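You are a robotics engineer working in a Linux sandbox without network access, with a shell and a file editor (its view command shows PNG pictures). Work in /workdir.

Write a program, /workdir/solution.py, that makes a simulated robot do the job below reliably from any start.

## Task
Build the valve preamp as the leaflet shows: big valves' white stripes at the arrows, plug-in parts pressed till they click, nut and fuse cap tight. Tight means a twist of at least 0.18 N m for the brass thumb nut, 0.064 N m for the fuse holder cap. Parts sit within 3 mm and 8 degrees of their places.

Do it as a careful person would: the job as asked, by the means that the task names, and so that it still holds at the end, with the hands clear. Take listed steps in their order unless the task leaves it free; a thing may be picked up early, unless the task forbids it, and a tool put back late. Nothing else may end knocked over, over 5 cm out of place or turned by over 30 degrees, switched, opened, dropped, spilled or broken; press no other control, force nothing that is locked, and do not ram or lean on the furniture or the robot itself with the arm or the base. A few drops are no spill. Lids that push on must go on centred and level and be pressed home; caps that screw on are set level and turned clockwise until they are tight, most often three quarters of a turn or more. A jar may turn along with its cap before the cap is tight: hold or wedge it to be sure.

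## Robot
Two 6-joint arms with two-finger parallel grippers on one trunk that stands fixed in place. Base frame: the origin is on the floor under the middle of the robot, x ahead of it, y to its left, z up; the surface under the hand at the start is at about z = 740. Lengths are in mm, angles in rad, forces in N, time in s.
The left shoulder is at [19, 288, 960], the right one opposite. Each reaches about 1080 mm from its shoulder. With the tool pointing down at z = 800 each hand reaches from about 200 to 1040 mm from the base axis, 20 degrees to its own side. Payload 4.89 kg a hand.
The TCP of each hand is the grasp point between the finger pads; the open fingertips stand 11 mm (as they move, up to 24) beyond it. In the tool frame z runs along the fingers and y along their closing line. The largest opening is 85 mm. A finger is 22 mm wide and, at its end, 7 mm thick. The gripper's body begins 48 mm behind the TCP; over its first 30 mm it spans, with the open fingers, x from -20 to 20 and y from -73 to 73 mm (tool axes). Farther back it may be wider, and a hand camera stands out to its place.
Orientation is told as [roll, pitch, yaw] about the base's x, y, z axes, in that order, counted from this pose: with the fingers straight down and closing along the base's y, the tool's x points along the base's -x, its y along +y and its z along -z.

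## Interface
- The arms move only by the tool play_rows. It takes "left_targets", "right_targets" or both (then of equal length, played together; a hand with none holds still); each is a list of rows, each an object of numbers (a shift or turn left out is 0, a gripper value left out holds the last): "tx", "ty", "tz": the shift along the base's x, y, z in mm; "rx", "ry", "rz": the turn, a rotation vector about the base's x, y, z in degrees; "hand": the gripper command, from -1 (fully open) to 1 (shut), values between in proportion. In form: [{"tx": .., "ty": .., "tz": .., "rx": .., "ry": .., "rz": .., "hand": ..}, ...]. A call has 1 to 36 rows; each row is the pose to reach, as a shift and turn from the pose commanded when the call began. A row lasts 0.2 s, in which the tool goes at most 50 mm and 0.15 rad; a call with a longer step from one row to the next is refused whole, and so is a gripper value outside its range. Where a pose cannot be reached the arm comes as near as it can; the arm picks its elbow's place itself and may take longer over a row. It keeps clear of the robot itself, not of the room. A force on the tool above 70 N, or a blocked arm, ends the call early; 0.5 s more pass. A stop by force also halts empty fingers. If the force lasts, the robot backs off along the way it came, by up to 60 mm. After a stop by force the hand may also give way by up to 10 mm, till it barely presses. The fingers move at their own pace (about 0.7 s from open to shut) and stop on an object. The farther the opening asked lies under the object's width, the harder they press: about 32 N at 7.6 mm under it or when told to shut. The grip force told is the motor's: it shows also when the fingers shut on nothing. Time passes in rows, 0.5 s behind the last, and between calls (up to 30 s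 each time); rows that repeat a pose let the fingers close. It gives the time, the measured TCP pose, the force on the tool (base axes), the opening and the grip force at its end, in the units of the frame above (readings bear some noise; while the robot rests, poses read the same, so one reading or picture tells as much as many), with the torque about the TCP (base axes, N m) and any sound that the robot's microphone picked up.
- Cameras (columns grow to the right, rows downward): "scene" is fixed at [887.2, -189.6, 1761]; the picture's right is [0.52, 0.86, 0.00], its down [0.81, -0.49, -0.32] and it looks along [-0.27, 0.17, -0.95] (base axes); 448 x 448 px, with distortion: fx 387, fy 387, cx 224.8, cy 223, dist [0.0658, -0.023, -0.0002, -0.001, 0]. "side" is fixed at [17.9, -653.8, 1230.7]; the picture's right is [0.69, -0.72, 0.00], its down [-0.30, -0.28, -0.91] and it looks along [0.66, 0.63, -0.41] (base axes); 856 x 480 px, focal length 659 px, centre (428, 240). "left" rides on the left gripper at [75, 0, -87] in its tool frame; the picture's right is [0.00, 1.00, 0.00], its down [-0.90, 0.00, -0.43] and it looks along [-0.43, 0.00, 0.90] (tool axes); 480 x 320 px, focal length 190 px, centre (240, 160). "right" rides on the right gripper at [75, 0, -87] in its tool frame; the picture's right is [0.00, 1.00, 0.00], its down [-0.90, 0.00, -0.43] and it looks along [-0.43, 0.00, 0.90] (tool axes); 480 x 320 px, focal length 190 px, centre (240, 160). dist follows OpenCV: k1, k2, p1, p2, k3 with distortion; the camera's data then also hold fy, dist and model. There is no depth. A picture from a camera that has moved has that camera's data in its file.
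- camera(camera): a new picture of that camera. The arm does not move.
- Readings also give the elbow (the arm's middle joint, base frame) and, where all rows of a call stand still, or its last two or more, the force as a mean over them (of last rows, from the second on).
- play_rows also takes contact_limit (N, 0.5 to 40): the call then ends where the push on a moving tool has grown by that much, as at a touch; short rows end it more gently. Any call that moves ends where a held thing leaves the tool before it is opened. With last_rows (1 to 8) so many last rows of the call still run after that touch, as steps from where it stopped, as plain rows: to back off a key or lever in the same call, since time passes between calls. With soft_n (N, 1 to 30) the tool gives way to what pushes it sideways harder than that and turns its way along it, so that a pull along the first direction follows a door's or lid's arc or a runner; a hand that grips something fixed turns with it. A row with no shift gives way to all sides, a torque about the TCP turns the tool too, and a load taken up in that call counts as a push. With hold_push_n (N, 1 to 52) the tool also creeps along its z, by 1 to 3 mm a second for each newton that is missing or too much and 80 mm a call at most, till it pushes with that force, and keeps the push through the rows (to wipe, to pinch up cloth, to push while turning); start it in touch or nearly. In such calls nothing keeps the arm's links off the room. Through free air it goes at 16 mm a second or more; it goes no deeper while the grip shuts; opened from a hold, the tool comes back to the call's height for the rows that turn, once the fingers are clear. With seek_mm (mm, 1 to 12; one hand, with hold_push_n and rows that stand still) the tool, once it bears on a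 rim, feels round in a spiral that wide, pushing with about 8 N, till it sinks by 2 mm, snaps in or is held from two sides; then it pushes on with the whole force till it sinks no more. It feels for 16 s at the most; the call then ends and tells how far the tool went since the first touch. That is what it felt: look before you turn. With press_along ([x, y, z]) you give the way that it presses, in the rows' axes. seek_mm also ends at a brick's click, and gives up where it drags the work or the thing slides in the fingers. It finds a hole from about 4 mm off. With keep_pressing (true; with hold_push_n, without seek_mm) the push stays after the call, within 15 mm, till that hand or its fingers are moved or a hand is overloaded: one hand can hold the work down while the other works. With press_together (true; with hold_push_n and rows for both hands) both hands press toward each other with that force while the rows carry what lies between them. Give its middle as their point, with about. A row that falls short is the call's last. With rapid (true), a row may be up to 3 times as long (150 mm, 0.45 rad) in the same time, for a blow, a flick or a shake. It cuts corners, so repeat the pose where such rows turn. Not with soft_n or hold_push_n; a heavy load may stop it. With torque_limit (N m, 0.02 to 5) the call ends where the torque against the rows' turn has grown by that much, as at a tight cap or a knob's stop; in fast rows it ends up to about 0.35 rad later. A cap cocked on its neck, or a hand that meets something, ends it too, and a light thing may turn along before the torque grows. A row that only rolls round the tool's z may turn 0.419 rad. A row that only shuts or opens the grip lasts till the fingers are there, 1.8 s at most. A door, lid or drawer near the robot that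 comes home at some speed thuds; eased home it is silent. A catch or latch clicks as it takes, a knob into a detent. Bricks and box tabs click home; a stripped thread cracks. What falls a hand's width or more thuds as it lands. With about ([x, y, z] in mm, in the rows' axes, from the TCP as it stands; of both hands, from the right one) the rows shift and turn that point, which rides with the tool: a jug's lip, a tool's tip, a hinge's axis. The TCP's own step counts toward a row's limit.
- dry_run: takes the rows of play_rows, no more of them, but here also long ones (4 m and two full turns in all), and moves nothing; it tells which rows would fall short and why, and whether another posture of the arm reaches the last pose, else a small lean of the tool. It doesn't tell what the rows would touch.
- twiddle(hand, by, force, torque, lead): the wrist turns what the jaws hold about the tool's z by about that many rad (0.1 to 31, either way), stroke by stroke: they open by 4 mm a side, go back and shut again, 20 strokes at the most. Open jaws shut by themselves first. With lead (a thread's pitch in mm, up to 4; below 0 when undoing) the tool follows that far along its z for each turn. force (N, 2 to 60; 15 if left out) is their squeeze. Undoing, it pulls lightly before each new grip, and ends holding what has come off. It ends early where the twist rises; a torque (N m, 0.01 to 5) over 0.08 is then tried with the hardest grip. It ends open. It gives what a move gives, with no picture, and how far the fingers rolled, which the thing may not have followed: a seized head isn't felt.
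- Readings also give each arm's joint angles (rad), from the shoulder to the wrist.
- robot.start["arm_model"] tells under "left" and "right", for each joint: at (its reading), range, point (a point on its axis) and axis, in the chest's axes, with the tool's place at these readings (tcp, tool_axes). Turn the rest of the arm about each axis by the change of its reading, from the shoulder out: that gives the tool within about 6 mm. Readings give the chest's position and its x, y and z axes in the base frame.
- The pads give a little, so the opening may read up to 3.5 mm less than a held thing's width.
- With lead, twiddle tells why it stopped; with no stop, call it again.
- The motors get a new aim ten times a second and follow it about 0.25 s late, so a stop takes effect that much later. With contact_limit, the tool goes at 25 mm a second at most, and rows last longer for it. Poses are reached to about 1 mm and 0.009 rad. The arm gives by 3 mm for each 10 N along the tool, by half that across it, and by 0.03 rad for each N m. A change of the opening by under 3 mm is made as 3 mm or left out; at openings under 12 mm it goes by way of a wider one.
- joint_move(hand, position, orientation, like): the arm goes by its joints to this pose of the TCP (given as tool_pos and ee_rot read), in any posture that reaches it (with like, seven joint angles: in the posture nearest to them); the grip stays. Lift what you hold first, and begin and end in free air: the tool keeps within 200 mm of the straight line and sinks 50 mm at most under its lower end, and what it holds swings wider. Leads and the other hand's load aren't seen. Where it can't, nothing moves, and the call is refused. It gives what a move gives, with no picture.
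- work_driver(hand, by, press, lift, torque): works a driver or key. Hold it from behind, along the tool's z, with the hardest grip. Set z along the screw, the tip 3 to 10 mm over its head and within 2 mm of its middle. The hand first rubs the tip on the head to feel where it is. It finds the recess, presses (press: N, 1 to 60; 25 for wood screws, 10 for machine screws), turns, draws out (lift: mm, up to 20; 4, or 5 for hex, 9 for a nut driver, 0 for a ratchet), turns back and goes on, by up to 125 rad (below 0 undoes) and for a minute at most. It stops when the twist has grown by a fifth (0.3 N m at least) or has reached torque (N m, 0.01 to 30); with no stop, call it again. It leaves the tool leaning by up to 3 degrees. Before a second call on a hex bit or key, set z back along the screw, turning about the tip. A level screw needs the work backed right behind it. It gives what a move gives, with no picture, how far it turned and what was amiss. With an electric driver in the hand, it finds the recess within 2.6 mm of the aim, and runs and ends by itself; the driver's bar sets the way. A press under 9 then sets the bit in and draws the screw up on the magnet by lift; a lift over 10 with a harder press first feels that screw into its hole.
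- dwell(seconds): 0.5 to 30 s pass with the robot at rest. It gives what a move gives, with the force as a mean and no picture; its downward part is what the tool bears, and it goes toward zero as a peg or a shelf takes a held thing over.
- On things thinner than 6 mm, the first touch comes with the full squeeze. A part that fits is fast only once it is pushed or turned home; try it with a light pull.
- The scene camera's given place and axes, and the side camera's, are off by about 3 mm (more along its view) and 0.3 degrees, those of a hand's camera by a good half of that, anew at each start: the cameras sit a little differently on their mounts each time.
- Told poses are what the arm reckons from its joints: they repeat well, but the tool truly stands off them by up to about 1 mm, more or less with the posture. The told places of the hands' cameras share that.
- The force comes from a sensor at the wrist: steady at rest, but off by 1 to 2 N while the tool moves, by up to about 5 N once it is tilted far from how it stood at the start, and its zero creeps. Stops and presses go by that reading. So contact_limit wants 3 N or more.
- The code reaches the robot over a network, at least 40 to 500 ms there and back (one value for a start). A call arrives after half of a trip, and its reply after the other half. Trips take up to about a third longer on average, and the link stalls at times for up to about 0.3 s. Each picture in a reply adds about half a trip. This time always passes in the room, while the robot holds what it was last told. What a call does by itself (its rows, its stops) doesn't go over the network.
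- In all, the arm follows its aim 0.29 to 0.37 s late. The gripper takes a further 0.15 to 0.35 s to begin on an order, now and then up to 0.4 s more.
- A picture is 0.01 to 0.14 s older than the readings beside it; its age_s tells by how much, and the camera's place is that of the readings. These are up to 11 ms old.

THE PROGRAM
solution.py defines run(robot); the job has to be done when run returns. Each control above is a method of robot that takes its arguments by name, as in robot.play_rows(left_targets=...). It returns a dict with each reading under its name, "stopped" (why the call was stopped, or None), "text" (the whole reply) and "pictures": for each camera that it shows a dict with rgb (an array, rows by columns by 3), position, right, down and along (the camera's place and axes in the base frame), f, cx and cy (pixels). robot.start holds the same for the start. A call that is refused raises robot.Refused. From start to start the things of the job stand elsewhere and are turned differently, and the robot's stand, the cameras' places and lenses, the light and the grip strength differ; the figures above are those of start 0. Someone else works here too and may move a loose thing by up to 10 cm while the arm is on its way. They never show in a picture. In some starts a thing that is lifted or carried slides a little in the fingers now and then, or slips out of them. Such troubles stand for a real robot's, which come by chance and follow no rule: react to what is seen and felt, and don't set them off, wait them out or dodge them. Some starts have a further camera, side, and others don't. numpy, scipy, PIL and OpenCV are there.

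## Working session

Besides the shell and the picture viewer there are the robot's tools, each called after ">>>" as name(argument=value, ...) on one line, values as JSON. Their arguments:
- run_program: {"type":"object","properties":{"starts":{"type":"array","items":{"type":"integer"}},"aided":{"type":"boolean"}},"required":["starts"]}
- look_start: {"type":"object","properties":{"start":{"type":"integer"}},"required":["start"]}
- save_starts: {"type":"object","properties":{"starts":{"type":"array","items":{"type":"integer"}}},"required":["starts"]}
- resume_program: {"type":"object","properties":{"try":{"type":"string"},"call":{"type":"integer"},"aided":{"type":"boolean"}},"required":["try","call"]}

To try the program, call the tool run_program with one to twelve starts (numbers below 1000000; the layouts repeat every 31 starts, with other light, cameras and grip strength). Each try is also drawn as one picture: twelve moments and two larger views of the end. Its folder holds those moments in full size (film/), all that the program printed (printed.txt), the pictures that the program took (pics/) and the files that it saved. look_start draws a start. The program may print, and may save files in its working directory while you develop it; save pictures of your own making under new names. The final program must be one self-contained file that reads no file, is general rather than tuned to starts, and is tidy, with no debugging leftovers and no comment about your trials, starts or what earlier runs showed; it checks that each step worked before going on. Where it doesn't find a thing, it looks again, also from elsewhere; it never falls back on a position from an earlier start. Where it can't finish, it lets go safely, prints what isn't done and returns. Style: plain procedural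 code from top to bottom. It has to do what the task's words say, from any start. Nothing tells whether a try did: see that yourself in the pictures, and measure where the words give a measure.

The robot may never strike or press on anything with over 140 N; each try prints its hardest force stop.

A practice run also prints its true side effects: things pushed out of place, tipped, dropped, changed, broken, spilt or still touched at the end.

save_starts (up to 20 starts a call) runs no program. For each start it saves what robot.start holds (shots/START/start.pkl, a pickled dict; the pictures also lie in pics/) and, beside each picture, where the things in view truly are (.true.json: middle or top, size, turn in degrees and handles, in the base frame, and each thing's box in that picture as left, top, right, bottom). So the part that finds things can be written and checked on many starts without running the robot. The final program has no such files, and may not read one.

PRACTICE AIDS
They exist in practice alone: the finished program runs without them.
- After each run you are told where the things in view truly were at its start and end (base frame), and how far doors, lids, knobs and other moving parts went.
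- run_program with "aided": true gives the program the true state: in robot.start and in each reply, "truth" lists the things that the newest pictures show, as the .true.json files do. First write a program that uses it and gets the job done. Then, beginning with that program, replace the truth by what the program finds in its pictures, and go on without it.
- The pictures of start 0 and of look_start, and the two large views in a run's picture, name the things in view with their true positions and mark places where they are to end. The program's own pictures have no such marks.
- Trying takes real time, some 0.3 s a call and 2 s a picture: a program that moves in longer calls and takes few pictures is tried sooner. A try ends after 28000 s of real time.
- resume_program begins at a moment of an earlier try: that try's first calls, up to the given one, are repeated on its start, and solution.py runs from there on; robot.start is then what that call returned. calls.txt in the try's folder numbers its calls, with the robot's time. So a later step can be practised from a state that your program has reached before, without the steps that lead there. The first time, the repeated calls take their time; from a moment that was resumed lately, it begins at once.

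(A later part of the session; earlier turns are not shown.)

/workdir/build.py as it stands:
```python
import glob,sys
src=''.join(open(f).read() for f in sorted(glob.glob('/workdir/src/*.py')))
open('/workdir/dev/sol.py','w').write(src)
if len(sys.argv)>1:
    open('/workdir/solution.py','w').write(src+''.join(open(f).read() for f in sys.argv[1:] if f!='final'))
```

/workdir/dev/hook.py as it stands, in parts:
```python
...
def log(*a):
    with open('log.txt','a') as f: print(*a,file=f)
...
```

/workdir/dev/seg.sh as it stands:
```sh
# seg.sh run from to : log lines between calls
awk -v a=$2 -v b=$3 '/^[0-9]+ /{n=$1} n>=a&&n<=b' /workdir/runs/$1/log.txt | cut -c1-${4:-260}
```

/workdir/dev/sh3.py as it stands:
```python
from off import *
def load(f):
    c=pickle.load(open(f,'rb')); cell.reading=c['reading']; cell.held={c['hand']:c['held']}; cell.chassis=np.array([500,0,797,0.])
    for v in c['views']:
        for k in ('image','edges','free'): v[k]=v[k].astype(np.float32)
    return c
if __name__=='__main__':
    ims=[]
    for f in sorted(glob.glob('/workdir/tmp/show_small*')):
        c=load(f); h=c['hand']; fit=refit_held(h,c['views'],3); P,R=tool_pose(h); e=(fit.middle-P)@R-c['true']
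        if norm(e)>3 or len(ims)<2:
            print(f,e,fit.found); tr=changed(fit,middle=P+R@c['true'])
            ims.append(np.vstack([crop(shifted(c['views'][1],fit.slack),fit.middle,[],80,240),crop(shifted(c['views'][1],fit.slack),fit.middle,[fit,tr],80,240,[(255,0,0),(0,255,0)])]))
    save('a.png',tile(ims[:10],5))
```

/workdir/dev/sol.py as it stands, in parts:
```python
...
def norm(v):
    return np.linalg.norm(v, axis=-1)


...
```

```bash
cd /workdir; bash dev/seg.sh 015_start133 88 175 230 | grep -E '^#|STOP|heard' | head -70
```

```text
# chassis 0.84 [515.9 -59.9 797. ] -90.03
# refit found 0.71
# bring_to_site  left pad intool [-2.3  0.1 14.5] [  2.4   0.3 -57.2] foot 64.4 est [559.2  40.3 863.4] tilt 0.3 true [557.0, 41.0, 866.0] tilt 2 yaw -137.0 err [ 2.2 -0.7 -2.6] errtool [-2.4  0.4  2.5]
92  lower/feel_towards/shift_by {'contact_limit': 4} t 108.4 real 156 STOP stopped in row 3 (left hand): the force on the tool changed by as much as was asked 
93  lower/feel_towards/shift_by {'contact_limit': 4} t 109.5 real 158 STOP stopped in row 1 (left hand): the force on the tool changed by as much as was asked 
94  lower/feel_towards/shift_by {'contact_limit': 4} t 110.6 real 161 STOP stopped in row 1 (left hand): the force on the tool changed by as much as was asked 
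# lower False left pad intool [-2.3  0.1 14.5] [  2.4   0.3 -57.2] foot 5.4 est [559.9  39.2 804.4] tilt 0.3 true [557.0, 40.0, 807.0] tilt 2 yaw -137.0 err [ 2.9 -0.8 -2.6] errtool [-3.1  0.7  2.5]
95  seat/g/push {'hold_push_n': 9, 'press_along': [0, 0, -1], 'seek_mm': 4} t 116.6 real 177 STOP stopped in row 5 (left hand): it sank and bears again, or is held from two sides ['the left tool went since the first touch: [0.3, -
# push False left pad intool [-2.3  0.1 14.5] [  2.4   0.3 -57.2] foot 4.7 est [560.   38.1 803.7] tilt 0.3 true [558.0, 39.0, 807.0] tilt 1 yaw -138.0 err [ 2.  -0.9 -3.3] errtool [-2.3  0.3  3.2]
96  lower/feel_towards/shift_by {'contact_limit': 4} t 117.6 real 180 STOP stopped in row 1 (left hand): the force on the tool changed by as much as was asked 
# lower False left pad intool [-2.3  0.1 14.5] [  2.4   0.3 -57.2] foot 4.6 est [560.1  38.1 803.6] tilt 0.3 true [558.0, 39.0, 807.0] tilt 2 yaw -138.0 err [ 2.1 -0.9 -3.4] errtool [-2.4  0.3  3.3]
97  seat/g/push {'hold_push_n': 9, 'press_along': [0, 0, -1], 'seek_mm': 4} t 124.0 real 197 STOP stopped in row 5 (left hand): it sank and bears again, or is held from two sides ['the left tool went since the first touch: [-0.5, 
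# push False left pad intool [-2.3  0.1 14.5] [  2.4   0.3 -57.2] foot 4.5 est [559.8  38.9 803.5] tilt 1.0 true [557.0, 40.0, 807.0] tilt 1 yaw -139.0 err [ 2.8 -1.1 -3.5] errtool [-3.1  0.5  3.4]
98  lower/feel_towards/shift_by {'contact_limit': 4} t 125.1 real 200 STOP stopped in row 1 (left hand): the force on the tool changed by as much as was asked 
# lower False left pad intool [-2.3  0.1 14.5] [  2.4   0.3 -57.2] foot 4.5 est [559.8  38.9 803.5] tilt 1.0 true [557.0, 40.0, 807.0] tilt 1 yaw -139.0 err [ 2.8 -1.1 -3.5] errtool [-3.1  0.5  3.4]
#! TROUBLE in install the pad did not go home
#### install pad bolt call 100 t 128.8
# refit found 0.82
# show  left pad intool [-1.4 -0.  10.6] [  4.1   0.8 -57.1] foot 154.8 est [468.8 -55.7 953.3] tilt 41.5 true [470.0, -57.0, 953.0] tilt 43 yaw 21.0 err [-1.2  1.3  0.3] errtool [-1.3  0.4 -1.1]
# chassis 0.84 [516.2 -59.7 797. ] -89.97
# refit found 0.64
# bring_to_site  left pad intool [-1.1  0.2 12.8] [  0.7   0.9 -57.3] foot 64.4 est [559.2  40.2 863.4] tilt 0.4 true [558.0, 41.0, 865.0] tilt 1 yaw -153.0 err [ 1.2 -0.8 -1.6] errtool [-1.4  0.3  1.6]
117  lower/feel_towards/shift_by {'contact_limit': 4} t 156.5 real 242 STOP stopped in row 3 (left hand): the force on the tool changed by as much as was asked 
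118  lower/feel_towards/shift_by {'contact_limit': 4} t 157.6 real 245 STOP stopped in row 1 (left hand): the force on the tool changed by as much as was asked 
# lower False left pad intool [-1.1  0.2 12.8] [  0.7   0.9 -57.3] foot 6.3 est [559.1  40.2 805.3] tilt 0.4 true [558.0, 41.0, 811.0] tilt 1 yaw -153.0 err [ 1.1 -0.8 -5.7] errtool [-1.4  0.2  5.7]
# push False left pad intool [-1.1  0.2 12.8] [  0.7   0.9 -57.3] foot 6.1 est [558.9  40.1 805.1] tilt 1.2 true [557.0, 41.0, 811.0] tilt 2 yaw -156.0 err [ 1.9 -0.9 -5.9] errtool [-1.9  0.8  5.9]
120  lower/feel_towards/shift_by {'contact_limit': 4} t 176.0 real 290 STOP stopped in row 1 (left hand): the force on the tool changed by as much as was asked 
# lower False left pad intool [-1.1  0.2 12.8] [  0.7   0.9 -57.3] foot 6.1 est [558.4  40.3 805.1] tilt 1.1 true [557.0, 41.0, 811.0] tilt 2 yaw -156.0 err [ 1.4 -0.7 -5.9] errtool [-1.4  0.6  5.9]
121  seat/g/push {'hold_push_n': 9, 'press_along': [0, 0, -1], 'seek_mm': 4} t 185.8 real 317 STOP stopped in row 5 (left hand): it sank and bears again, or is held from two sides ['the left tool went since the first touch: [2.7, 
# push False left pad intool [-1.1  0.2 12.8] [  0.7   0.9 -57.3] foot 6.4 est [560.4  40.2 805.4] tilt 1.2 true [559.0, 41.0, 811.0] tilt 2 yaw -159.0 err [ 1.4 -0.8 -5.6] errtool [-1.5  0.6  5.6]
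122  lower/feel_towards/shift_by {'contact_limit': 4} t 186.9 real 320 STOP stopped in row 1 (left hand): the force on the tool changed by as much as was asked 
# lower False left pad intool [-1.1  0.2 12.8] [  0.7   0.9 -57.3] foot 6.3 est [560.2  40.2 805.3] tilt 1.2 true [559.0, 41.0, 811.0] tilt 2 yaw -159.0 err [ 1.2 -0.8 -5.7] errtool [-1.3  0.4  5.7]
#! TROUBLE in install the pad did not go home
#### install pad bolt call 124 t 190.6
# refit found 0.87
# show  left pad intool [-2.   0.1  6.5] [  4.1   1.  -57.1] foot 156.2 est [468.4 -53.5 954.7] tilt 41.6 true [470.0, -55.0, 956.0] tilt 44 yaw 20.0 err [-1.6  1.5 -1.3] errtool [-2.5 -0.2 -0.1]
# chassis 0.84 [515.5 -59.6 797. ] -89.79
# refit found 0.64
# bring_to_site  left pad intool [-0.9  0.2  8.1] [  0.6   0.9 -57.3] foot 63.8 est [557.6  40.9 862.8] tilt 0.4 true [556.0, 42.0, 864.0] tilt 1 yaw -138.0 err [ 1.6 -1.1 -1.2] errtool [-1.9 -0.2  1.1]
143  lower/feel_towards/shift_by {'contact_limit': 4} t 219.8 real 366 STOP stopped in row 3 (left hand): the force on the tool changed by as much as was asked 
144  lower/feel_towards/shift_by {'contact_limit': 4} t 220.9 real 368 STOP stopped in row 1 (left hand): the force on the tool changed by as much as was asked 
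# lower False left pad intool [-0.9  0.2  8.1] [  0.6   0.9 -57.3] foot 11.5 est [558.4  40.7 810.5] tilt 0.3 true [557.0, 41.0, 812.0] tilt 1 yaw -138.0 err [ 1.4 -0.3 -1.5] errtool [-1.4  0.4  1.4]
# push False left pad intool [-0.9  0.2  8.1] [  0.6   0.9 -57.3] foot 10.9 est [556.4  41.3 809.9] tilt 0.7 true [555.0, 42.0, 811.0] tilt 1 yaw -141.0 err [ 1.4 -0.7 -1.1] errtool [-1.6  0.2  1.1]
146  lower/feel_towards/shift_by {'contact_limit': 4} t 239.2 real 410 STOP stopped in row 1 (left hand): the force on the tool changed by as much as was asked 
# lower False left pad intool [-0.9  0.2  8.1] [  0.6   0.9 -57.3] foot 10.9 est [556.4  41.2 809.9] tilt 0.8 true [555.0, 42.0, 811.0] tilt 2 yaw -141.0 err [ 1.4 -0.8 -1.1] errtool [-1.6  0.1  1.1]
147  seat/g/push {'hold_push_n': 9, 'press_along': [0, 0, -1], 'seek_mm': 4} t 245.0 real 421 STOP stopped in row 5 (left hand): it sank and bears again, or is held from two sides ['the left tool went since the first touch: [2.1, 
# push False left pad intool [-0.9  0.2  8.1] [  0.6   0.9 -57.3] foot 11.1 est [558.4  38.1 810.1] tilt 0.6 true [557.0, 39.0, 811.0] tilt 1 yaw -142.0 err [ 1.4 -0.9 -0.9] errtool [-1.7  0.   0.9]
148  lower/feel_towards/shift_by {'contact_limit': 4} t 246.0 real 423 STOP stopped in row 1 (left hand): the force on the tool changed by as much as was asked 
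# lower False left pad intool [-0.9  0.2  8.1] [  0.6   0.9 -57.3] foot 11.0 est [558.4  38.3 810. ] tilt 0.7 true [557.0, 39.0, 811.0] tilt 2 yaw -142.0 err [ 1.4 -0.7 -1. ] errtool [-1.6  0.2  1. ]
#! TROUBLE in install the pad did not go home
154  put_down/feel_towards/shift_by {'contact_limit': 4} t 255.1 real 435 STOP stopped in row 2 (left hand): the force on the tool changed by as much as was asked 
155  put_down/feel_towards/shift_by {'contact_limit': 4} t 256.1 real 437 STOP stopped in row 1 (left hand): the force on the tool changed by as much as was asked 
# put_down est [555.6 150.3 764.6] tilt 0.1 true [553.0, 151.0, 757.0] tilt 14 yaw -138.0 err [ 2.6 -0.7  7.6]
#### install pad bolt call 157 t 258.8
# loose 16 missed []
# grip pad left room 6.0 gap 7 lean 6 score 2.72 ev 0.00 est [553.9 150.7 757.2] tilt 15.4 true [553.0, 151.0, 757.0] tilt 14 yaw -138.0 err [ 0.9 -0.3  0.2]
# close_on  left pad intool [-0.7  0.  16.6] [ 11.8  -0.  -56.1] foot -41.7 est [553.9 150.7 757.2] tilt 15.5 true [554.0, 151.0, 758.0] tilt 14 yaw -138.0 err [-0.1 -0.3 -0.8] errtool [ 0.3 -0.1  0.8]
# take  left pad intool [-0.7  0.  16.6] [ 11.8  -0.  -56.1] foot 17.7 est [554.3 150.6 816.7] tilt 15.2 true [554.0, 151.0, 817.0] tilt 13 yaw -138.0 err [ 0.3 -0.4 -0.3] errtool [ 0.1 -0.5  0.4]
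```

```bash
cd /workdir; bash dev/seg.sh 015_start133 396 430 230 | grep -v -E 'camera|dry_run' | head -50; echo ------; bash dev/seg.sh 015_start141 625 665 230 | grep -E '^#|STOP|heard' | head -40;  echo ------; bash dev/seg.sh 015_start150 465 520 230 | grep -E '^#|STOP|heard' | head -40
```

```text
# grip rectifier right room 7.0 gap 7 lean 0 score 1.82 ev 0.00 est [ 584.3 -348.6  802.5] tilt 0.4 true [585.0, -350.0, 802.0] tilt 0 yaw -50.0 err [-0.7  1.4  0.5]
397  take/travel/move  t 711.1 real 1076  
      r [584.0, -369.3, 899.9] [0.002, -0.005, 1.574] F [-0.2, 0.0, -0.3] T [-0.02, -0.02, 0.02] w 85.3 0.1
398  take/travel/move  t 713.4 real 1077  
      r [584.6, -347.7, 899.9] [-0.009, 0.005, -0.525] F [0.1, -0.7, -1.0] T [0.09, 0.01, 0.03] w 46.3 0.0
399  take/travel/move  t 714.6 real 1078  
      r [585.1, -348.2, 898.3] [-0.007, -0.002, -0.525] F [0.3, -0.3, 0.2] T [0.05, 0.05, 0.01] w 46.3 0.1
401  close_on/feel_towards/shift_by {'contact_limit': 6} t 717.1 real 1081  
      r [583.6, -348.0, 856.2] [-0.007, -0.002, -0.525] F [0.2, 0.0, 0.0] T [-0.01, 0.03, 0.02] w 46.3 0.1
402  g/close_on/set_grip  t 718.7 real 1084  
      r [583.8, -348.2, 856.4] [-0.007, -0.002, -0.525] F [-0.1, -0.1, 0.1] T [0.02, 0.06, 0.02] w 30.8 33.6
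# close_on  right rectifier intool [-0.6  0.  53.9] [ -0.1   0.  -57.3] foot -46.5 est [ 584.2 -348.9  802.5] tilt 0.4 true [585.0, -350.0, 802.0] tilt 0 yaw -50.0 err [-0.8  1.1  0.5] errtool [ 1.3  0.6 -0.5]
403  g/take/shift_by  t 720.5 real 1087 STOP stopped in row 6 (right hand): the held thing left the tool 
      r [583.9, -347.9, 916.3] [-0.005, -0.003, -0.525] F [-0.3, 0.0, -0.6] T [0.0, -0.04, 0.01] w 0.0 20.7
#! TROUBLE in take the rectifier slipped out of the fingers
404  persist/draw_back/set_grip  t 721.8 real 1088  
      r [584.0, -348.0, 916.1] [-0.005, -0.003, -0.525] F [0.0, -0.1, -0.7] T [0.0, -0.01, 0.02] w 12.0 0.1
405  draw_back/park/move  t 723.1 real 1089  
      r [584.1, -348.0, 1000.3] [-0.005, -0.003, -0.525] F [-0.1, 0.4, -0.6] T [-0.07, -0.02, 0.01] w 12.0 0.0
406  draw_back/park/move  t 725.1 real 1091  
      r [429.8, -519.7, 1080.0] [-0.002, -0.002, 0.0] F [0.8, 0.2, 0.0] T [-0.03, 0.12, 0.01] w 12.0 0.1
#### install rectifier rect call 406 t 725.1
407  look_from/travel/move  t 727.5 real 1092  
      r [704.5, -273.2, 889.7] [0.005, 0.002, 1.571] F [0.2, -0.2, -0.2] T [0.02, 0.02, 0.02] w 85.3 0.1
409  look_from/travel/move  t 729.3 real 1095  
      r [644.2, -168.9, 890.0] [-0.003, 0.003, 1.569] F [0.1, 0.0, -0.5] T [-0.01, 0.01, 0.03] w 85.3 0.1
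411  look_from/travel/move  t 731.0 real 1097  
      r [523.7, -168.9, 890.4] [0.0, -0.002, 1.568] F [0.2, -0.4, -0.2] T [0.07, 0.0, 0.03] w 85.3 0.1
413  look_from/travel/move  t 732.5 real 1099  
      r [464.0, -273.1, 889.5] [0.0, -0.003, 1.568] F [0.2, 0.2, -0.6] T [-0.02, 0.02, 0.02] w 85.3 0.1
415  look_from/travel/move  t 734.1 real 1101  
      r [524.2, -377.3, 889.7] [0.0, 0.0, 1.568] F [-0.2, 0.1, 0.1] T [-0.03, -0.02, 0.01] w 85.3 0.0
417  look_from/travel/move  t 735.8 real 1103  
      r [644.5, -376.3, 890.7] [-0.002, 0.002, 1.567] F [-0.2, -0.1, 0.3] T [0.01, -0.03, 0.02] w 85.3 0.0
# loose 10 missed []
419  look_from/travel/move  t 737.8 real 1107  
      r [643.6, -376.8, 900.0] [-0.002, 0.002, 1.567] F [-0.1, -0.2, -0.8] T [0.03, -0.03, 0.01] w 85.3 0.0
420  look_from/travel/move  t 739.4 real 1108  
      r [494.7, -293.2, 899.6] [-0.002, 0.002, 1.567] F [0.2, -0.3, 0.1] T [0.05, 0.02, 0.03] w 85.3 0.0
421  look_from/travel/move  t 740.5 real 1109  
      r [494.5, -291.9, 850.2] [0.0, 0.002, 1.567] F [0.2, 0.1, 0.3] T [-0.01, 0.02, 0.02] w 85.3 0.0
423  look_from/travel/move  t 742.5 real 1111  
      r [675.1, -293.1, 849.7] [0.004, -0.005, 1.576] F [-0.2, -0.5, -0.5] T [0.06, -0.03, 0.03] w 85.3 0.2
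425  look_from/travel/move  t 743.8 real 1113  
      r [674.5, -293.3, 900.5] [0.002, -0.005, 1.576] F [-0.2, 0.4, -0.7] T [-0.06, -0.03, 0.01] w 85.3 0.0
426  look_from/travel/move  t 745.1 real 1115  
      r [584.7, -368.2, 899.9] [0.002, 0.002, 1.565] F [-0.3, 0.5, -0.3] T [-0.08, -0.05, 0.02] w 85.3 0.1
427  look_from/travel/move  t 746.3 real 1116  
      r [584.0, -368.3, 850.1] [0.002, 0.002, 1.565] F [-0.5, 0.1, 0.0] T [-0.01, -0.07, 0.01] w 85.3 0.1
# loose 10 missed []
------
# loose 3 missed []
# grip knob right room 7.0 gap 7 lean 0 score 2.40 ev 0.00 est [ 452.3 -309.5  758.3] tilt 0.0
# close_on  right knob intool [-0.1  0.  20.5] [ -0.2   0.  -57.3] foot -48.0 est [ 451.9 -309.7  758.2] tilt 0.1
# take  right knob intool [-0.1  0.  20.5] [ -0.2   0.  -57.3] foot 11.4 est [ 451.2 -309.7  817.6] tilt 0.1
# chassis 0.81 [495.8  14.1 797.1] -98.49
# refit found 0.36
# bring_to_site  right knob intool [ 1.8 -0.2 19.8] [  3.9  -0.1 -57.2] foot 24.0 est [ 438.1 -102.1  830.2] tilt 0.3
638  lower/feel_towards/shift_by {'contact_limit': 4} t 1141.8 real 1596 STOP stopped in row 1 (right hand): the force on the tool changed by as much as was asked 
639  lower/feel_towards/shift_by {'contact_limit': 4} t 1143.3 real 1599 STOP stopped in row 1 (right hand): the force on the tool changed by as much as was asked 
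640  lower/feel_towards/shift_by {'contact_limit': 4} t 1144.4 real 1601 STOP stopped in row 1 (right hand): the force on the tool changed by as much as was asked 
# lower False right knob intool [ 1.8 -0.2 19.8] [  3.9  -0.1 -57.2] foot 8.5 est [ 437.8 -103.   814.7] tilt 0.4
# push False right knob intool [ 1.8 -0.2 19.8] [  3.9  -0.1 -57.2] foot 6.9 est [ 438.4 -102.7  813.1] tilt 0.4
# push False right knob intool [ 1.8 -0.2 19.8] [  3.9  -0.1 -57.2] foot 6.4 est [ 438.3 -102.6  812.6] tilt 0.4
#! TROUBLE in install the knob did not go home
#### install knob gain call 644 t 1153.5
# refit found 0.69
# show  right knob intool [ 2.2  0.  19.6] [ -1.9  -0.2 -57.3] foot 199.8 est [ 471.5    0.5 1003.2] tilt 46.2
# chassis 0.75 [495.5  14.4 797.1] -98.50
# refit found 0.49
# bring_to_site  right knob intool [ 2.3 -0.4 19.9] [ -1.6  -0.3 -57.3] foot 23.7 est [ 437.6 -102.2  830. ] tilt 0.1
662  lower/feel_towards/shift_by {'contact_limit': 4} t 1185.0 real 1670 STOP stopped in row 1 (right hand): the force on the tool changed by as much as was asked 
663  lower/feel_towards/shift_by {'contact_limit': 4} t 1186.3 real 1674 STOP stopped in row 1 (right hand): the force on the tool changed by as much as was asked 
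# lower False right knob intool [ 2.3 -0.4 19.9] [ -1.6  -0.3 -57.3] foot 10.9 est [ 437.9 -103.1  817.2] tilt 0.1
664  seat/g/push {'hold_push_n': 9, 'press_along': [0, 0, -1], 'seek_mm': 4} t 1193.7 real 1692 STOP stopped in row 5 (right hand): it sank and bears again, or is held from two sides ['the right tool went since the first touch: [0
# push False right knob intool [ 2.3 -0.4 19.9] [ -1.6  -0.3 -57.3] foot 3.7 est [ 438.2 -103.7  809.9] tilt 0.8
# lower False right knob intool [ 2.3 -0.4 19.9] [ -1.6  -0.3 -57.3] foot 3.6 est [ 438.2 -103.6  809.8] tilt 0.8
------
# close_on  right output intool [-0.1 -0.  43.4] [  0.1   0.  -57.3] foot -48.0 est [ 635.8 -225.   794. ] tilt 0.3 true [635.0, -225.0, 795.0] tilt 0 yaw -120.0 err [ 0.8  0.  -1. ] errtool [-0.8  0.2  1. ]
# take  right output intool [-0.1 -0.  43.4] [  0.1   0.  -57.3] foot 11.7 est [ 635.5 -225.   853.7] tilt 0.3 true [635.0, -225.0, 855.0] tilt 0 yaw -120.0 err [ 0.5  0.  -1.3] errtool [-0.5  0.1  1.3]
# refit found 0.49
# show  right output intool [ 1.1  0.1 41.7] [ -0.7   0.  -57.3] foot 174.9 est [ 470.9  -10.8 1003.5] tilt 45.4 true [471.0, -11.0, 1003.0] tilt 45 yaw 129.0 err [-0.1  0.2  0.5] errtool [ 0.3 -0.4 -0.2] estyaw 110.8 chassis -90.
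# chassis 0.68 [565.4 -10.2 797.1] -89.82
# bring_to_site  right output intool [ 1.1  0.1 41.7] [ -0.7   0.  -57.3] foot 21.9 est [ 611.8 -118.2  863.9] tilt 0.3 true [612.0, -118.0, 863.0] tilt 1 yaw -89.0 err [-0.2 -0.2  0.9] errtool [ 0.2 -0.1 -0.9] estyaw -90.2 chassi
489  lower/feel_towards/shift_by {'contact_limit': 4} t 777.3 real 1104 STOP stopped in row 1 (right hand): the force on the tool changed by as much as was asked 
490  lower/feel_towards/shift_by {'contact_limit': 4} t 778.4 real 1106 STOP stopped in row 1 (right hand): the force on the tool changed by as much as was asked 
# lower False right output intool [ 1.1  0.1 41.7] [ -0.7   0.  -57.3] foot 12.5 est [ 611.2 -118.4  854.5] tilt 0.3 true [611.0, -119.0, 854.0] tilt 0 yaw -89.0 err [0.2 0.6 0.5] errtool [-0.4  0.5 -0.5] estyaw -90.2 chassis -89.
#! TROUBLE in install the output did not go home
#### install output out2 call 492 t 780.8
# refit found 0.47
# show  right output intool [ 1.   0.3 41.4] [ -0.8  -0.1 -57.3] foot 168.7 est [471.  -10.4 997.2] tilt 45.5 true [471.0, -10.0, 997.0] tilt 45 yaw 129.0 err [ 0.  -0.4  0.2] errtool [-0.1  0.1 -0.4] estyaw 114.4 chassis -89.8
# chassis 0.71 [565.3 -10.1 797.1] -89.80
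# bring_to_site  right output intool [ 1.   0.3 41.4] [ -0.8  -0.1 -57.3] foot 21.7 est [ 610.5 -118.6  863.7] tilt 0.3 true [611.0, -119.0, 863.0] tilt 0 yaw -93.0 err [-0.5  0.4  0.7] errtool [ 0.4  0.5 -0.7] estyaw -89.8 chassi
513  lower/feel_towards/shift_by {'contact_limit': 4} t 811.6 real 1154 STOP stopped in row 1 (right hand): the force on the tool changed by as much as was asked 
514  lower/feel_towards/shift_by {'contact_limit': 4} t 812.7 real 1156 STOP stopped in row 1 (right hand): the force on the tool changed by as much as was asked 
# lower False right output intool [ 1.   0.3 41.4] [ -0.8  -0.1 -57.3] foot 3.2 est [ 610.3 -117.8  845.2] tilt 0.1 true [610.0, -118.0, 844.0] tilt 0 yaw -93.0 err [0.3 0.2 1.2] errtool [-0.3  0.2 -1.2] estyaw -89.8 chassis -89.8
# stripe_error -2.9
```

```bash
cd /workdir
cat dev/sh5.py dev/off.py; bash dev/seg.sh 015_start133 78 91 230 | grep -v -E 'camera|dry_run' | tail -22; cat src/20_pictures.py
```

```text
from sh3 import *
out={}
for f in sorted(glob.glob('/workdir/tmp/show_%s*'%(sys.argv[1] if len(sys.argv)>1 else ''))):
    c=load(f); h=c['hand']; fit=(made_out(h,c['views']) if 'made_out' in globals() else refit_held(h,c['views'],3)); P,R=tool_pose(h); e=(fit.middle-P)@R-c['true']
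    out.setdefault((c['kind'],'top' if held_by_top(h) else 'side'),[]).append(np.r_[e,fit.slack,fit.found])
    if norm(e)>3: print(f[18:],e,'%.2f'%fit.found)
np.set_printoptions(precision=1)
for k in sorted(out):
    a=np.array(out[k]); print(k,len(a),'err',a[:,:3].mean(0),a[:,:3].std(0),np.abs(a[:,:3]).max(0),'slack',a[:,3:6].mean(0),'%.2f %.2f'%(a[:,6].mean(),a[:,6].min()))
import sys,pickle,json,time,glob,os; sys.path.insert(0,'/workdir/dev')
os.system('python3 /workdir/build.py')
import sol; from sol import *
def boot(start):
    cell.robot=SimpleNamespace(start=start); cell.reading=start; cell.arms=start['arm_model']; cell.mount={h:np.zeros(6) for h in HANDS}; cell.grey={}; cell.dice=np.random.default_rng(1); cell.held={}; cell.lost=[]; cell.failed=[]; cell.seated=[]; cell.loose=[]
def truth0(s):
    out={}
    for f in glob.glob('/workdir/shots/%d/pics/*.true.json'%s):
        for t in json.load(open(f))['things']: out[(t['name'],tuple(t['centre']))]=t
    return list(out.values())
def save(name,im): cv2.imwrite('/workdir/tmp/'+name,np.clip(im,0,255).astype(np.uint8)[...,::-1] if im.ndim==3 else np.clip(im,0,255).astype(np.uint8))
def tile(ims,cols):
    ims=list(ims)
    while len(ims)%cols: ims.append(ims[0]*0)
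    return np.vstack([np.hstack(ims[i:i+cols]) for i in range(0,len(ims),cols)])
NAMES={'rubber transformer pad':'pad','ring transformer':'transformer','steel clamp disc':'disc','brass thumb nut':'nut','cartridge fuse':'fuse','fuse holder cap':'cap','rectifier valve':'rectifier','output valve':'output','filter capacitor':'capacitor','small input valve':'small','valve shield':'shield','large gain knob':'knob'}
def sdirs(): return sorted([d for d in glob.glob('/workdir/runs/01[01]*') if os.path.exists(d+'/bench.pkl')],key=lambda d:int(d.split('start')[-1]))
def load_view(f):
    d=pickle.load(open(f,'rb')); cell.reading=d['read']; h=list(d['pictures'])[0]; v=make_view(d['pictures'][h],h); v['truth']=d['truth']; return v
def load_run(d):
    boot(pickle.load(open(d+'/start.pkl','rb'))); b=pickle.load(open(d+'/bench.pkl','rb')); cell.mount=b['mount']; cell.chassis=b['chassis']; cell.mat=b['mat']
    return [load_view(f) for f in sorted(glob.glob(d+'/v*.pkl'))[:42]]
def raw_truth(V):
    out=[]
    for v in V:
        for t in v['truth'] or []:
            if t['name'] in NAMES:
                out=[o for o in out if not(o['name']==t['name'] and norm(np.subtract(o['centre'],t['centre']))<15)]+[t]
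    return out
def crop(v,p,parts=(),size=130,px=200,colours=None):
    c=project(v,p); s=px/(size*v['focal']/((p-v['eye'])@v['axes'][2])); M=np.array([[s,0,px/2-s*c[0]],[0,s,px/2-s*c[1]]])
    im=cv2.warpAffine(v['image'].astype(np.float32),M,(px,px),flags=cv2.INTER_CUBIC); im=(np.clip(im,0,255)/255)**.75*255
    for k,q in enumerate(parts):
        for u in (project(v,outline(q,v['eye'])[0])-c)*s+px/2: cv2.circle(im,(int(round(u[0])),int(round(u[1]))),1,(colours or [(0,255,0)]*99)[k],-1)
    return im
def load_cell(d,n):
    boot(pickle.load(open('/workdir/runs/%s/start.pkl'%d,'rb'))); vars(cell).update(pickle.load(open('/workdir/runs/%s/cell%04d.pkl'%(d,n),'rb')))
def V(d,*ns): return [load_view('/workdir/runs/%s/v%04d.pkl'%(d,n)) for n in ns]
np.set_printoptions(precision=2,suppress=True,linewidth=170)
      l [591.1, 160.2, 803.3] [0.0, 0.002, 0.258] F [0.7, -0.2, -0.3] T [0.04, 0.12, 0.01] w 70.4 0.1
83  close_on/feel_towards/shift_by {'contact_limit': 6} t 94.2 real 136  
      l [590.5, 159.9, 779.6] [0.0, 0.002, 0.257] F [0.5, 0.4, 0.2] T [-0.06, 0.08, 0.01] w 70.4 0.0
84  g/close_on/set_grip  t 96.4 real 140  
      l [590.4, 159.8, 779.6] [-0.002, 0.002, 0.26] F [0.3, 0.3, 0.1] T [-0.03, 0.05, 0.01] w 54.0 33.4
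# close_on  left pad intool [-0.6  0.  17.2] [  0.1  -0.  -57.3] foot -36.6 est [590.9 159.9 762.4] tilt 0.1 true [590.0, 160.0, 763.0] tilt 1 yaw -90.0 err [ 0.9 -0.1 -0.6] errtool [-0.9 -0.3  0.6]
85  g/take/shift_by  t 98.3 real 142  
      l [590.6, 159.5, 839.3] [0.0, 0.002, 0.26] F [0.1, -0.1, -0.8] T [0.03, 0.03, -0.02] w 54.0 33.6
# take  left pad intool [-0.6  0.  17.2] [  0.1  -0.  -57.3] foot 23.1 est [591.1 159.6 822.1] tilt 0.0 true [590.0, 160.0, 823.0] tilt 1 yaw -90.0 err [ 1.1 -0.4 -0.9] errtool [-1.  -0.6  0.9]
86  bring_to_site/travel/move  t 99.8 real 144  
      l [590.6, 159.5, 900.2] [-0.002, 0.002, 0.26] F [0.3, 0.4, -1.2] T [-0.05, 0.04, -0.01] w 53.2 31.1
87  bring_to_site/travel/move  t 101.5 real 147  
      l [556.0, 42.4, 899.7] [-0.002, 0.0, -0.518] F [0.5, 0.6, -0.8] T [-0.07, 0.08, -0.01] w 53.2 31.0
# chassis 0.84 [515.9 -59.9 797. ] -90.03
# refit found 0.71
89  bring_to_site/align/move  t 102.9 real 149  
      l [557.5, 40.7, 878.1] [0.007, 0.04, -0.527] F [0.2, 0.1, 0.1] T [-0.02, 0.03, 0.01] w 53.2 30.7
90  bring_to_site/align/move  t 104.0 real 150  
      l [557.7, 40.8, 877.1] [0.007, 0.039, -0.516] F [1.0, -0.1, -0.1] T [0.01, 0.14, 0.02] w 53.2 31.1
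91  bring_to_site/align/move  t 105.1 real 152  
      l [557.7, 40.9, 878.0] [0.005, 0.047, -0.518] F [0.3, 0.3, -0.8] T [-0.03, 0.04, 0.01] w 53.2 31.0
# bring_to_site  left pad intool [-2.3  0.1 14.5] [  2.4   0.3 -57.2] foot 64.4 est [559.2  40.3 863.4] tilt 0.3 true [557.0, 41.0, 866.0] tilt 2 yaw -137.0 err [ 2.2 -0.7 -2.6] errtool [-2.4  0.4  2.5]


# ---------------------------------------------------------------- pictures

def make_view(picture, hand=None):
    """A picture with its camera, its edge strengths and the pixels that the hand's own fingers leave free."""
    image = cv2.GaussianBlur(picture["rgb"].astype(np.float32), (0, 0), 0.7)
    level = cv2.GaussianBlur(image.mean(2), (0, 0), 6) + 25
    dx, dy = cv2.Scharr(image, cv2.CV_32F, 1, 0) / 32, cv2.Scharr(image, cv2.CV_32F, 0, 1) / 32
    xx, xy, yy = ((a * b).mean(2) / level ** 2 for a, b in ((dx, dx), (dx, dy), (dy, dy)))
    told = np.array(picture["position"], float), np.array([picture[k] for k in ("right", "down", "along")], float)
    view = dict(image=image, edges=np.dstack([xx - yy, 2 * xy, xx + yy]), told=told, eye=told[0], axes=told[1],
                focal=picture["f"], centre=np.array([picture["cx"], picture["cy"]]) - 0.5, hand=hand,
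                free=np.ones(level.shape, np.float32))
    if hand:
        view = remount(view, cell.mount[hand])
        hide_fingers(view, hand)
    return view


def look(hand):
    return make_view(cell.robot.camera(camera=hand)["pictures"][hand], hand)


def remount(view, mount):
    """The view with its camera shifted and turned on its mount by these six small amounts."""
    eye, axes = view["told"]
    return dict(view, eye=eye + mount[:3] @ axes, axes=turn(mount[3:]) @ axes)


def project(view, points):
    ahead = (points - view["eye"]) @ view["axes"].T
    return view["centre"] + view["focal"] * ahead[..., :2] / np.maximum(ahead[..., 2:], 1)


def sample(image, pixels, how=cv2.INTER_LINEAR):
    return cv2.remap(image, np.clip(pixels, -9, 9999).astype(np.float32), None, how)


def paint(image, view, points, value):
    """Fill the convex outline of those of these points that lie before the camera."""
    pixels = np.clip(project(view, points[(points - view["eye"]) @ view["axes"][2] > 5]), -9000, 9000)
    if len(pixels):
        cv2.fillConvexPoly(image, cv2.convexHull(np.round(pixels * 8).astype(np.int32)), value, shift=3)


def hide_fingers(view, hand):
    position, rot = tool_pose(hand)
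    for block in gripper_blocks(opening_of(hand))[:10]:
        paint(view["free"], view, block_surface(block, 99, 1) @ rot.T + position, 0)
    if view["hand"] == hand:
        view["free"] = cv2.erode(view["free"], np.ones((5, 5)))
        view["free"][283:] = 0


def circle(middle, radius, count):
    """Edge points of a level circle, their directions and their weights."""
    outward = np.array([heading(a) for a in np.arange(count) * 2 * np.pi / count])
    return middle + radius * outward, np.cross(UP, outward), np.ones(count)


def line(a, b, count):
    a, b = np.asarray(a, float), np.asarray(b, float)
    return a + np.outer((np.arange(count) + 0.5) / count, b - a), np.tile(unit(b - a), (count, 1)), np.ones(count)


def rectangle(half_length, half_width, z, gap):
    corners = np.array([[-1, -1, 1], [1, -1, 1], [1, 1, 1], [-1, 1, 1]]) * [half_length, half_width, z]
    return [line(a, b, int(norm(b - a) / gap)) for a, b in zip(corners, np.roll(corners, 1, 0))]


def joined(edges):
    return [np.concatenate(column) for column in zip(*edges)]


def edges_near(view, points, directions, reach):
    """For each model edge point: its pixel, its normal, and the offsets and strengths of picture edges along that."""
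    pixels = project(view, points)
    normals = unit(project(view, points + 0.1 * directions) - pixels)[:, ::-1] * [1, -1]
    span = np.ceil(2 * reach + 1)
    offsets = np.arange(-span, span + 0.1, 0.5)
    tensor = sample(view["edges"], pixels[:, None] + offsets[:, None] * normals[:, None], cv2.INTER_CUBIC)
    nx, ny = normals[:, :1], normals[:, 1:]
    slope = np.sqrt(np.maximum(tensor[..., 0] * (nx ** 2 - ny ** 2) + tensor[..., 1] * 2 * nx * ny, 0))
    before, here, after = slope[:, :-2], slope[:, 1:-1], slope[:, 2:]
    peak = (here > before) & (here >= after)
    places = offsets[1:-1] + peak * 0.25 * (before - after) / np.minimum(before - 2 * here + after, -1e-9)
    aligned = np.clip(here ** 2 / (np.abs(tensor[:, 1:-1, 2]) + 1e-6), 0, 1)
    return pixels, normals, places, peak * here ** 2 / (here ** 2 + 0.04 ** 2) * aligned ** 2


def fit_edges(model, guess, spread, reaches=(4, 2.5, 1.5, 1, 0.7)):
    """Adjust some numbers until a model's edges lie on those in the pictures.

    model(numbers) lists (view, points, directions, weights). Gives the numbers and the share of edges that were found.
    """
    numbers, spread = np.array(guess, float), np.array(spread, float)
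    nudges = np.minimum(spread, 1) * 0.01
    for reach in reaches:
        nudged = [model(numbers + nudge) for nudge in np.diag(nudges)]
        columns = []
        for i, (view, points, directions, weights) in enumerate(model(numbers)):
            pixels, normals, places, strengths = edges_near(view, points, directions, reach)
            slopes = np.stack([((project(*other[i][:2]) - pixels) * normals).sum(1) for other in nudged], 1) / nudges
            columns.append((slopes, places, strengths, weights * sample(view["free"], pixels[None])[0]))
        slopes, places, strengths, weights = joined(columns)
        step = np.zeros(len(numbers))
        for _ in range(4):
            pull = strengths * np.exp(-0.5 * ((places - (slopes @ step)[:, None]) / reach) ** 2)
            total = pull.sum(1)
            weighted = slopes.T * weights * total / (total + 0.15) / max(reach, 1) ** 2
            step = np.linalg.solve(weighted @ slopes + np.diag(spread ** -2),
                                   weighted @ ((pull * places).sum(1) / (total + 1e-9)) + (guess - numbers) / spread ** 2)
        numbers += step
    found = (strengths * np.exp(-0.5 * ((places - (slopes @ step)[:, None]) / 0.7) ** 2)).max(1)
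    return numbers, found @ weights / (weights.sum() + 1)
```

```bash
cd /workdir/dev; ls; cat sh3.py; grep -l "show_" *.py
```

```text
cal1.py
cal2.py
det.py
detall.sh
e1.py
e2.py
e3.py
e4.py
e5.py
e6.py
e7.py
ed.py
fake.py
g.py
gt.py
hook.py
off.py
pal.py
pal2.py
rep.py
seg.sh
sh1.py
sh2.py
sh3.py
sh4.py
sh5.py
sh6.py
sheet.py
sol.py
st1.py
st2.py
st3.py
st4.py
t1.py
t10.py
t11.py
t12.py
t13.py
t14.py
t15.py
t16.py
t17.py
t2.py
t20.py
t21.py
t22.py
t3.py
t4.py
t5.py
t6.py
t7.py
t8.py
t9.py
vis.py
wrap.py
x1.py
x2.py
x3.py
x4.py
x5.py
x6.py
x7.py
x9.py
xc.py
xlib.py
from off import *
def load(f):
    c=pickle.load(open(f,'rb')); cell.reading=c['reading']; cell.held={c['hand']:c['held']}; cell.chassis=np.array([500,0,797,0.])
    for v in c['views']:
        for k in ('image','edges','free'): v[k]=v[k].astype(np.float32)
    return c
if __name__=='__main__':
    ims=[]
    for f in sorted(glob.glob('/workdir/tmp/show_small*')):
        c=load(f); h=c['hand']; fit=refit_held(h,c['views'],3); P,R=tool_pose(h); e=(fit.middle-P)@R-c['true']
        if norm(e)>3 or len(ims)<2:
            print(f,e,fit.found); tr=changed(fit,middle=P+R@c['true'])
            ims.append(np.vstack([crop(shifted(c['views'][1],fit.slack),fit.middle,[],80,240),crop(shifted(c['views'][1],fit.slack),fit.middle,[fit,tr],80,240,[(255,0,0),(0,255,0)])]))
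    save('a.png',tile(ims[:10],5))
sh2.py
sh3.py
sh4.py
sh5.py
sh6.py
```

```bash
cd /workdir/dev; cat sh2.py; cat sh1.py | head -40; du -sh ../runs/015* | head -3
```

```text
from sh1 import *
keep=[]
for c in cases():
    if c['kind'] in ('small','output','rectifier','capacitor','shield','fuse'):
        h=c['hand']; c['held']=cell.held[h]; c['reading']=cell.reading
        for v in c['views']:
            for k in ('image','edges','free'): v[k]=v[k].astype(np.float16)
        pickle.dump(c,open('/workdir/tmp/show_%s_%s_%d.pkl'%(c['kind'],c['d'].split('start')[1],c['n']),'wb'))
# collect show cases with truth
from off import *
import re
def cases(pat='01[2-9]_*'):
  for d in sorted(glob.glob('/workdir/runs/'+pat)):
    L=open(d+'/log.txt').read().split('\n'); cams=[]; prior={}
    for i,l in enumerate(L):
        m=re.match(r'(\d+) camera (\w+) (\S+)',l)
        if m and 'show' in m.group(3): cams.append(int(m.group(1)))
        if l.startswith('#!'): cams=[]
        if l.startswith('# show'):
            w=l.split(); hand,kind=w[2],w[3]; mine=cams[:4]; cams=[]
            boot(pickle.load(open(d+'/start.pkl','rb'))); shots=[]; tr=[]
            cell.chassis=np.array([500,0,797,0.])
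            for n in mine:
                D=pickle.load(open(d+'/v%04d.pkl'%n,'rb')); cell.mount=D['mount']; v=load_view(d+'/v%04d.pkl'%n); hide_fingers(v,hand); shots.append((dict(v,foreign=True),tool_pose(hand)))
                P,R=tool_pose(hand); t=min((t for t in D['truth'] or [] if NAMES.get(t['name'])==kind),key=lambda t:norm(t['centre']-P),default=None)
                if t and norm(t['centre']-P)<90: tr.append((t['centre']-P)@R)
            if tr and prior[hand][2]!='show':
                cell.held={hand:make_part(kind,*prior[hand][:2])}
                yield dict(d=d[-11:],n=mine[0],hand=hand,kind=kind,views=[carried_along(v,p,tool_pose(hand)) for v,p in shots],true=np.mean(tr,0),src=prior[hand][2])
        m=re.match(r'# (\w+) \w* *(left|right) \w+ intool \[([^]]*)\] \[([^]]*)\]',l)
        if m: prior[m.group(2)]=np.array(m.group(3).split(),float),np.array(m.group(4).split(),float),m.group(1)
if __name__=='__main__':
    out={}
    for c in cases():
        h=c['hand']; fit=refit_held(h,c['views'],3); P,R=tool_pose(h); e=(fit.middle-P)@R-c['true']; top=held_by_top(h)
        out.setdefault((c['kind'],c['src'] if top else 'side'),[]).append(np.r_[cell.held[h].middle-c['true'],e,fit.slack,fit.found])
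    for k in sorted(out):
        a=np.array(out[k]); np.set_printoptions(precision=1); print(k,len(a),'prior',a[:,:3].mean(0),np.abs(a[:,:3]).max(0),'fit',a[:,3:6].mean(0),np.abs(a[:,3:6]).max(0),'slack',a[:,6:9].mean(0),'%.2f'%a[:,9].mean())
146M	../runs/015_start128
154M	../runs/015_start133
139M	../runs/015_start134
```

```bash
cd /workdir/dev; cat > slides.py <<'E'
import glob,re,numpy as np,sys
np.set_printoptions(precision=1,suppress=True)
for d in sorted(glob.glob('/workdir/runs/01[2-9]_*')+glob.glob('/workdir/runs/02*')):
    try: L=open(d+'/log.txt').read().split('\n')
    except OSError: continue
    last={}
    for l in L:
        m=re.match(r'(\d+) ',l)
        if m: n=m.group(1)
        m=re.match(r'# (\w+) \w* *(left|right) (\w+) intool \[([^]]*)\].*errtool \[([^]]*)\]',l)
        if m:
            tag,h,kind=m.group(1,2,3); t=np.array(m.group(4).split(),float)-np.array(m.group(5).split(),float)
            if np.abs(np.array(m.group(5).split(),float)).max()>25: continue
            if h in last and last[h][0]==kind and tag not in('close_on','turn_to_arrow') and np.linalg.norm(t-last[h][1])>2.8: print(d[-11:],n,kind,last[h][2],'->',tag,t-last[h][1])
            last[h]=kind,t,tag
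E
python3 slides.py
```

```text
012_start62 762 shield lower -> push [ 0.6  0.3 -6.2]
012_start63 617 capacitor push -> push [-0.3 -0.2 -3.8]
012_start63 618 capacitor push -> push [-0.2  0.3 -5.8]
012_start63 777 shield lower -> push [ 0.8 -0.9 -3.4]
14_start100 683 shield lower -> push [ 0.4  0.8 -5.4]
14_start100 722 shield lower -> push [ 1.2  0.9 -3.6]
14_start101 369 rectifier lower -> push [-0.9  0.7  2.6]
14_start101 785 shield lower -> push [ 1.1 -0.9 -4.9]
14_start104 728 shield lower -> push [ 0.1  0.  -3.6]
14_start104 769 shield lower -> push [ 0.6  0.4 -5.9]
14_start111 874 shield lower -> push [ 2.  -0.2 -8.5]
14_start117 714 shield lower -> push [ 1.3  0.5 -7.2]
14_start117 755 shield lower -> push [ 0.5 -0.5 -7.5]
014_start98 753 shield show -> bring_to_site [-1.4 -1.3 -2.4]
15_start133 91 pad take -> bring_to_site [-0.3 -0.9 -4.3]
15_start133 118 pad bring_to_site -> lower [ 0.   0.1 -4.1]
15_start133 870 shield lower -> push [ 1.   0.4 -3.1]
15_start136 626 small take -> show [-2.6  0.8 -0.8]
15_start137 356 rectifier show -> bring_to_site [-1.2 -0.2 11.6]
15_start137 372 rectifier lower -> show [1.9 0.  5.2]
15_start149 337 rectifier show -> bring_to_site [ 0.2 -0.1  4. ]
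15_start149 633 small take -> show [3.5 0.4 3. ]
15_start149 789 shield lower -> push [ 1.3 -0.4 -9.1]
15_start150 747 shield lower -> push [ 0.8  0.1 -4.9]
15_start150 786 shield lower -> push [ 1.2  0.1 -4.1]
```

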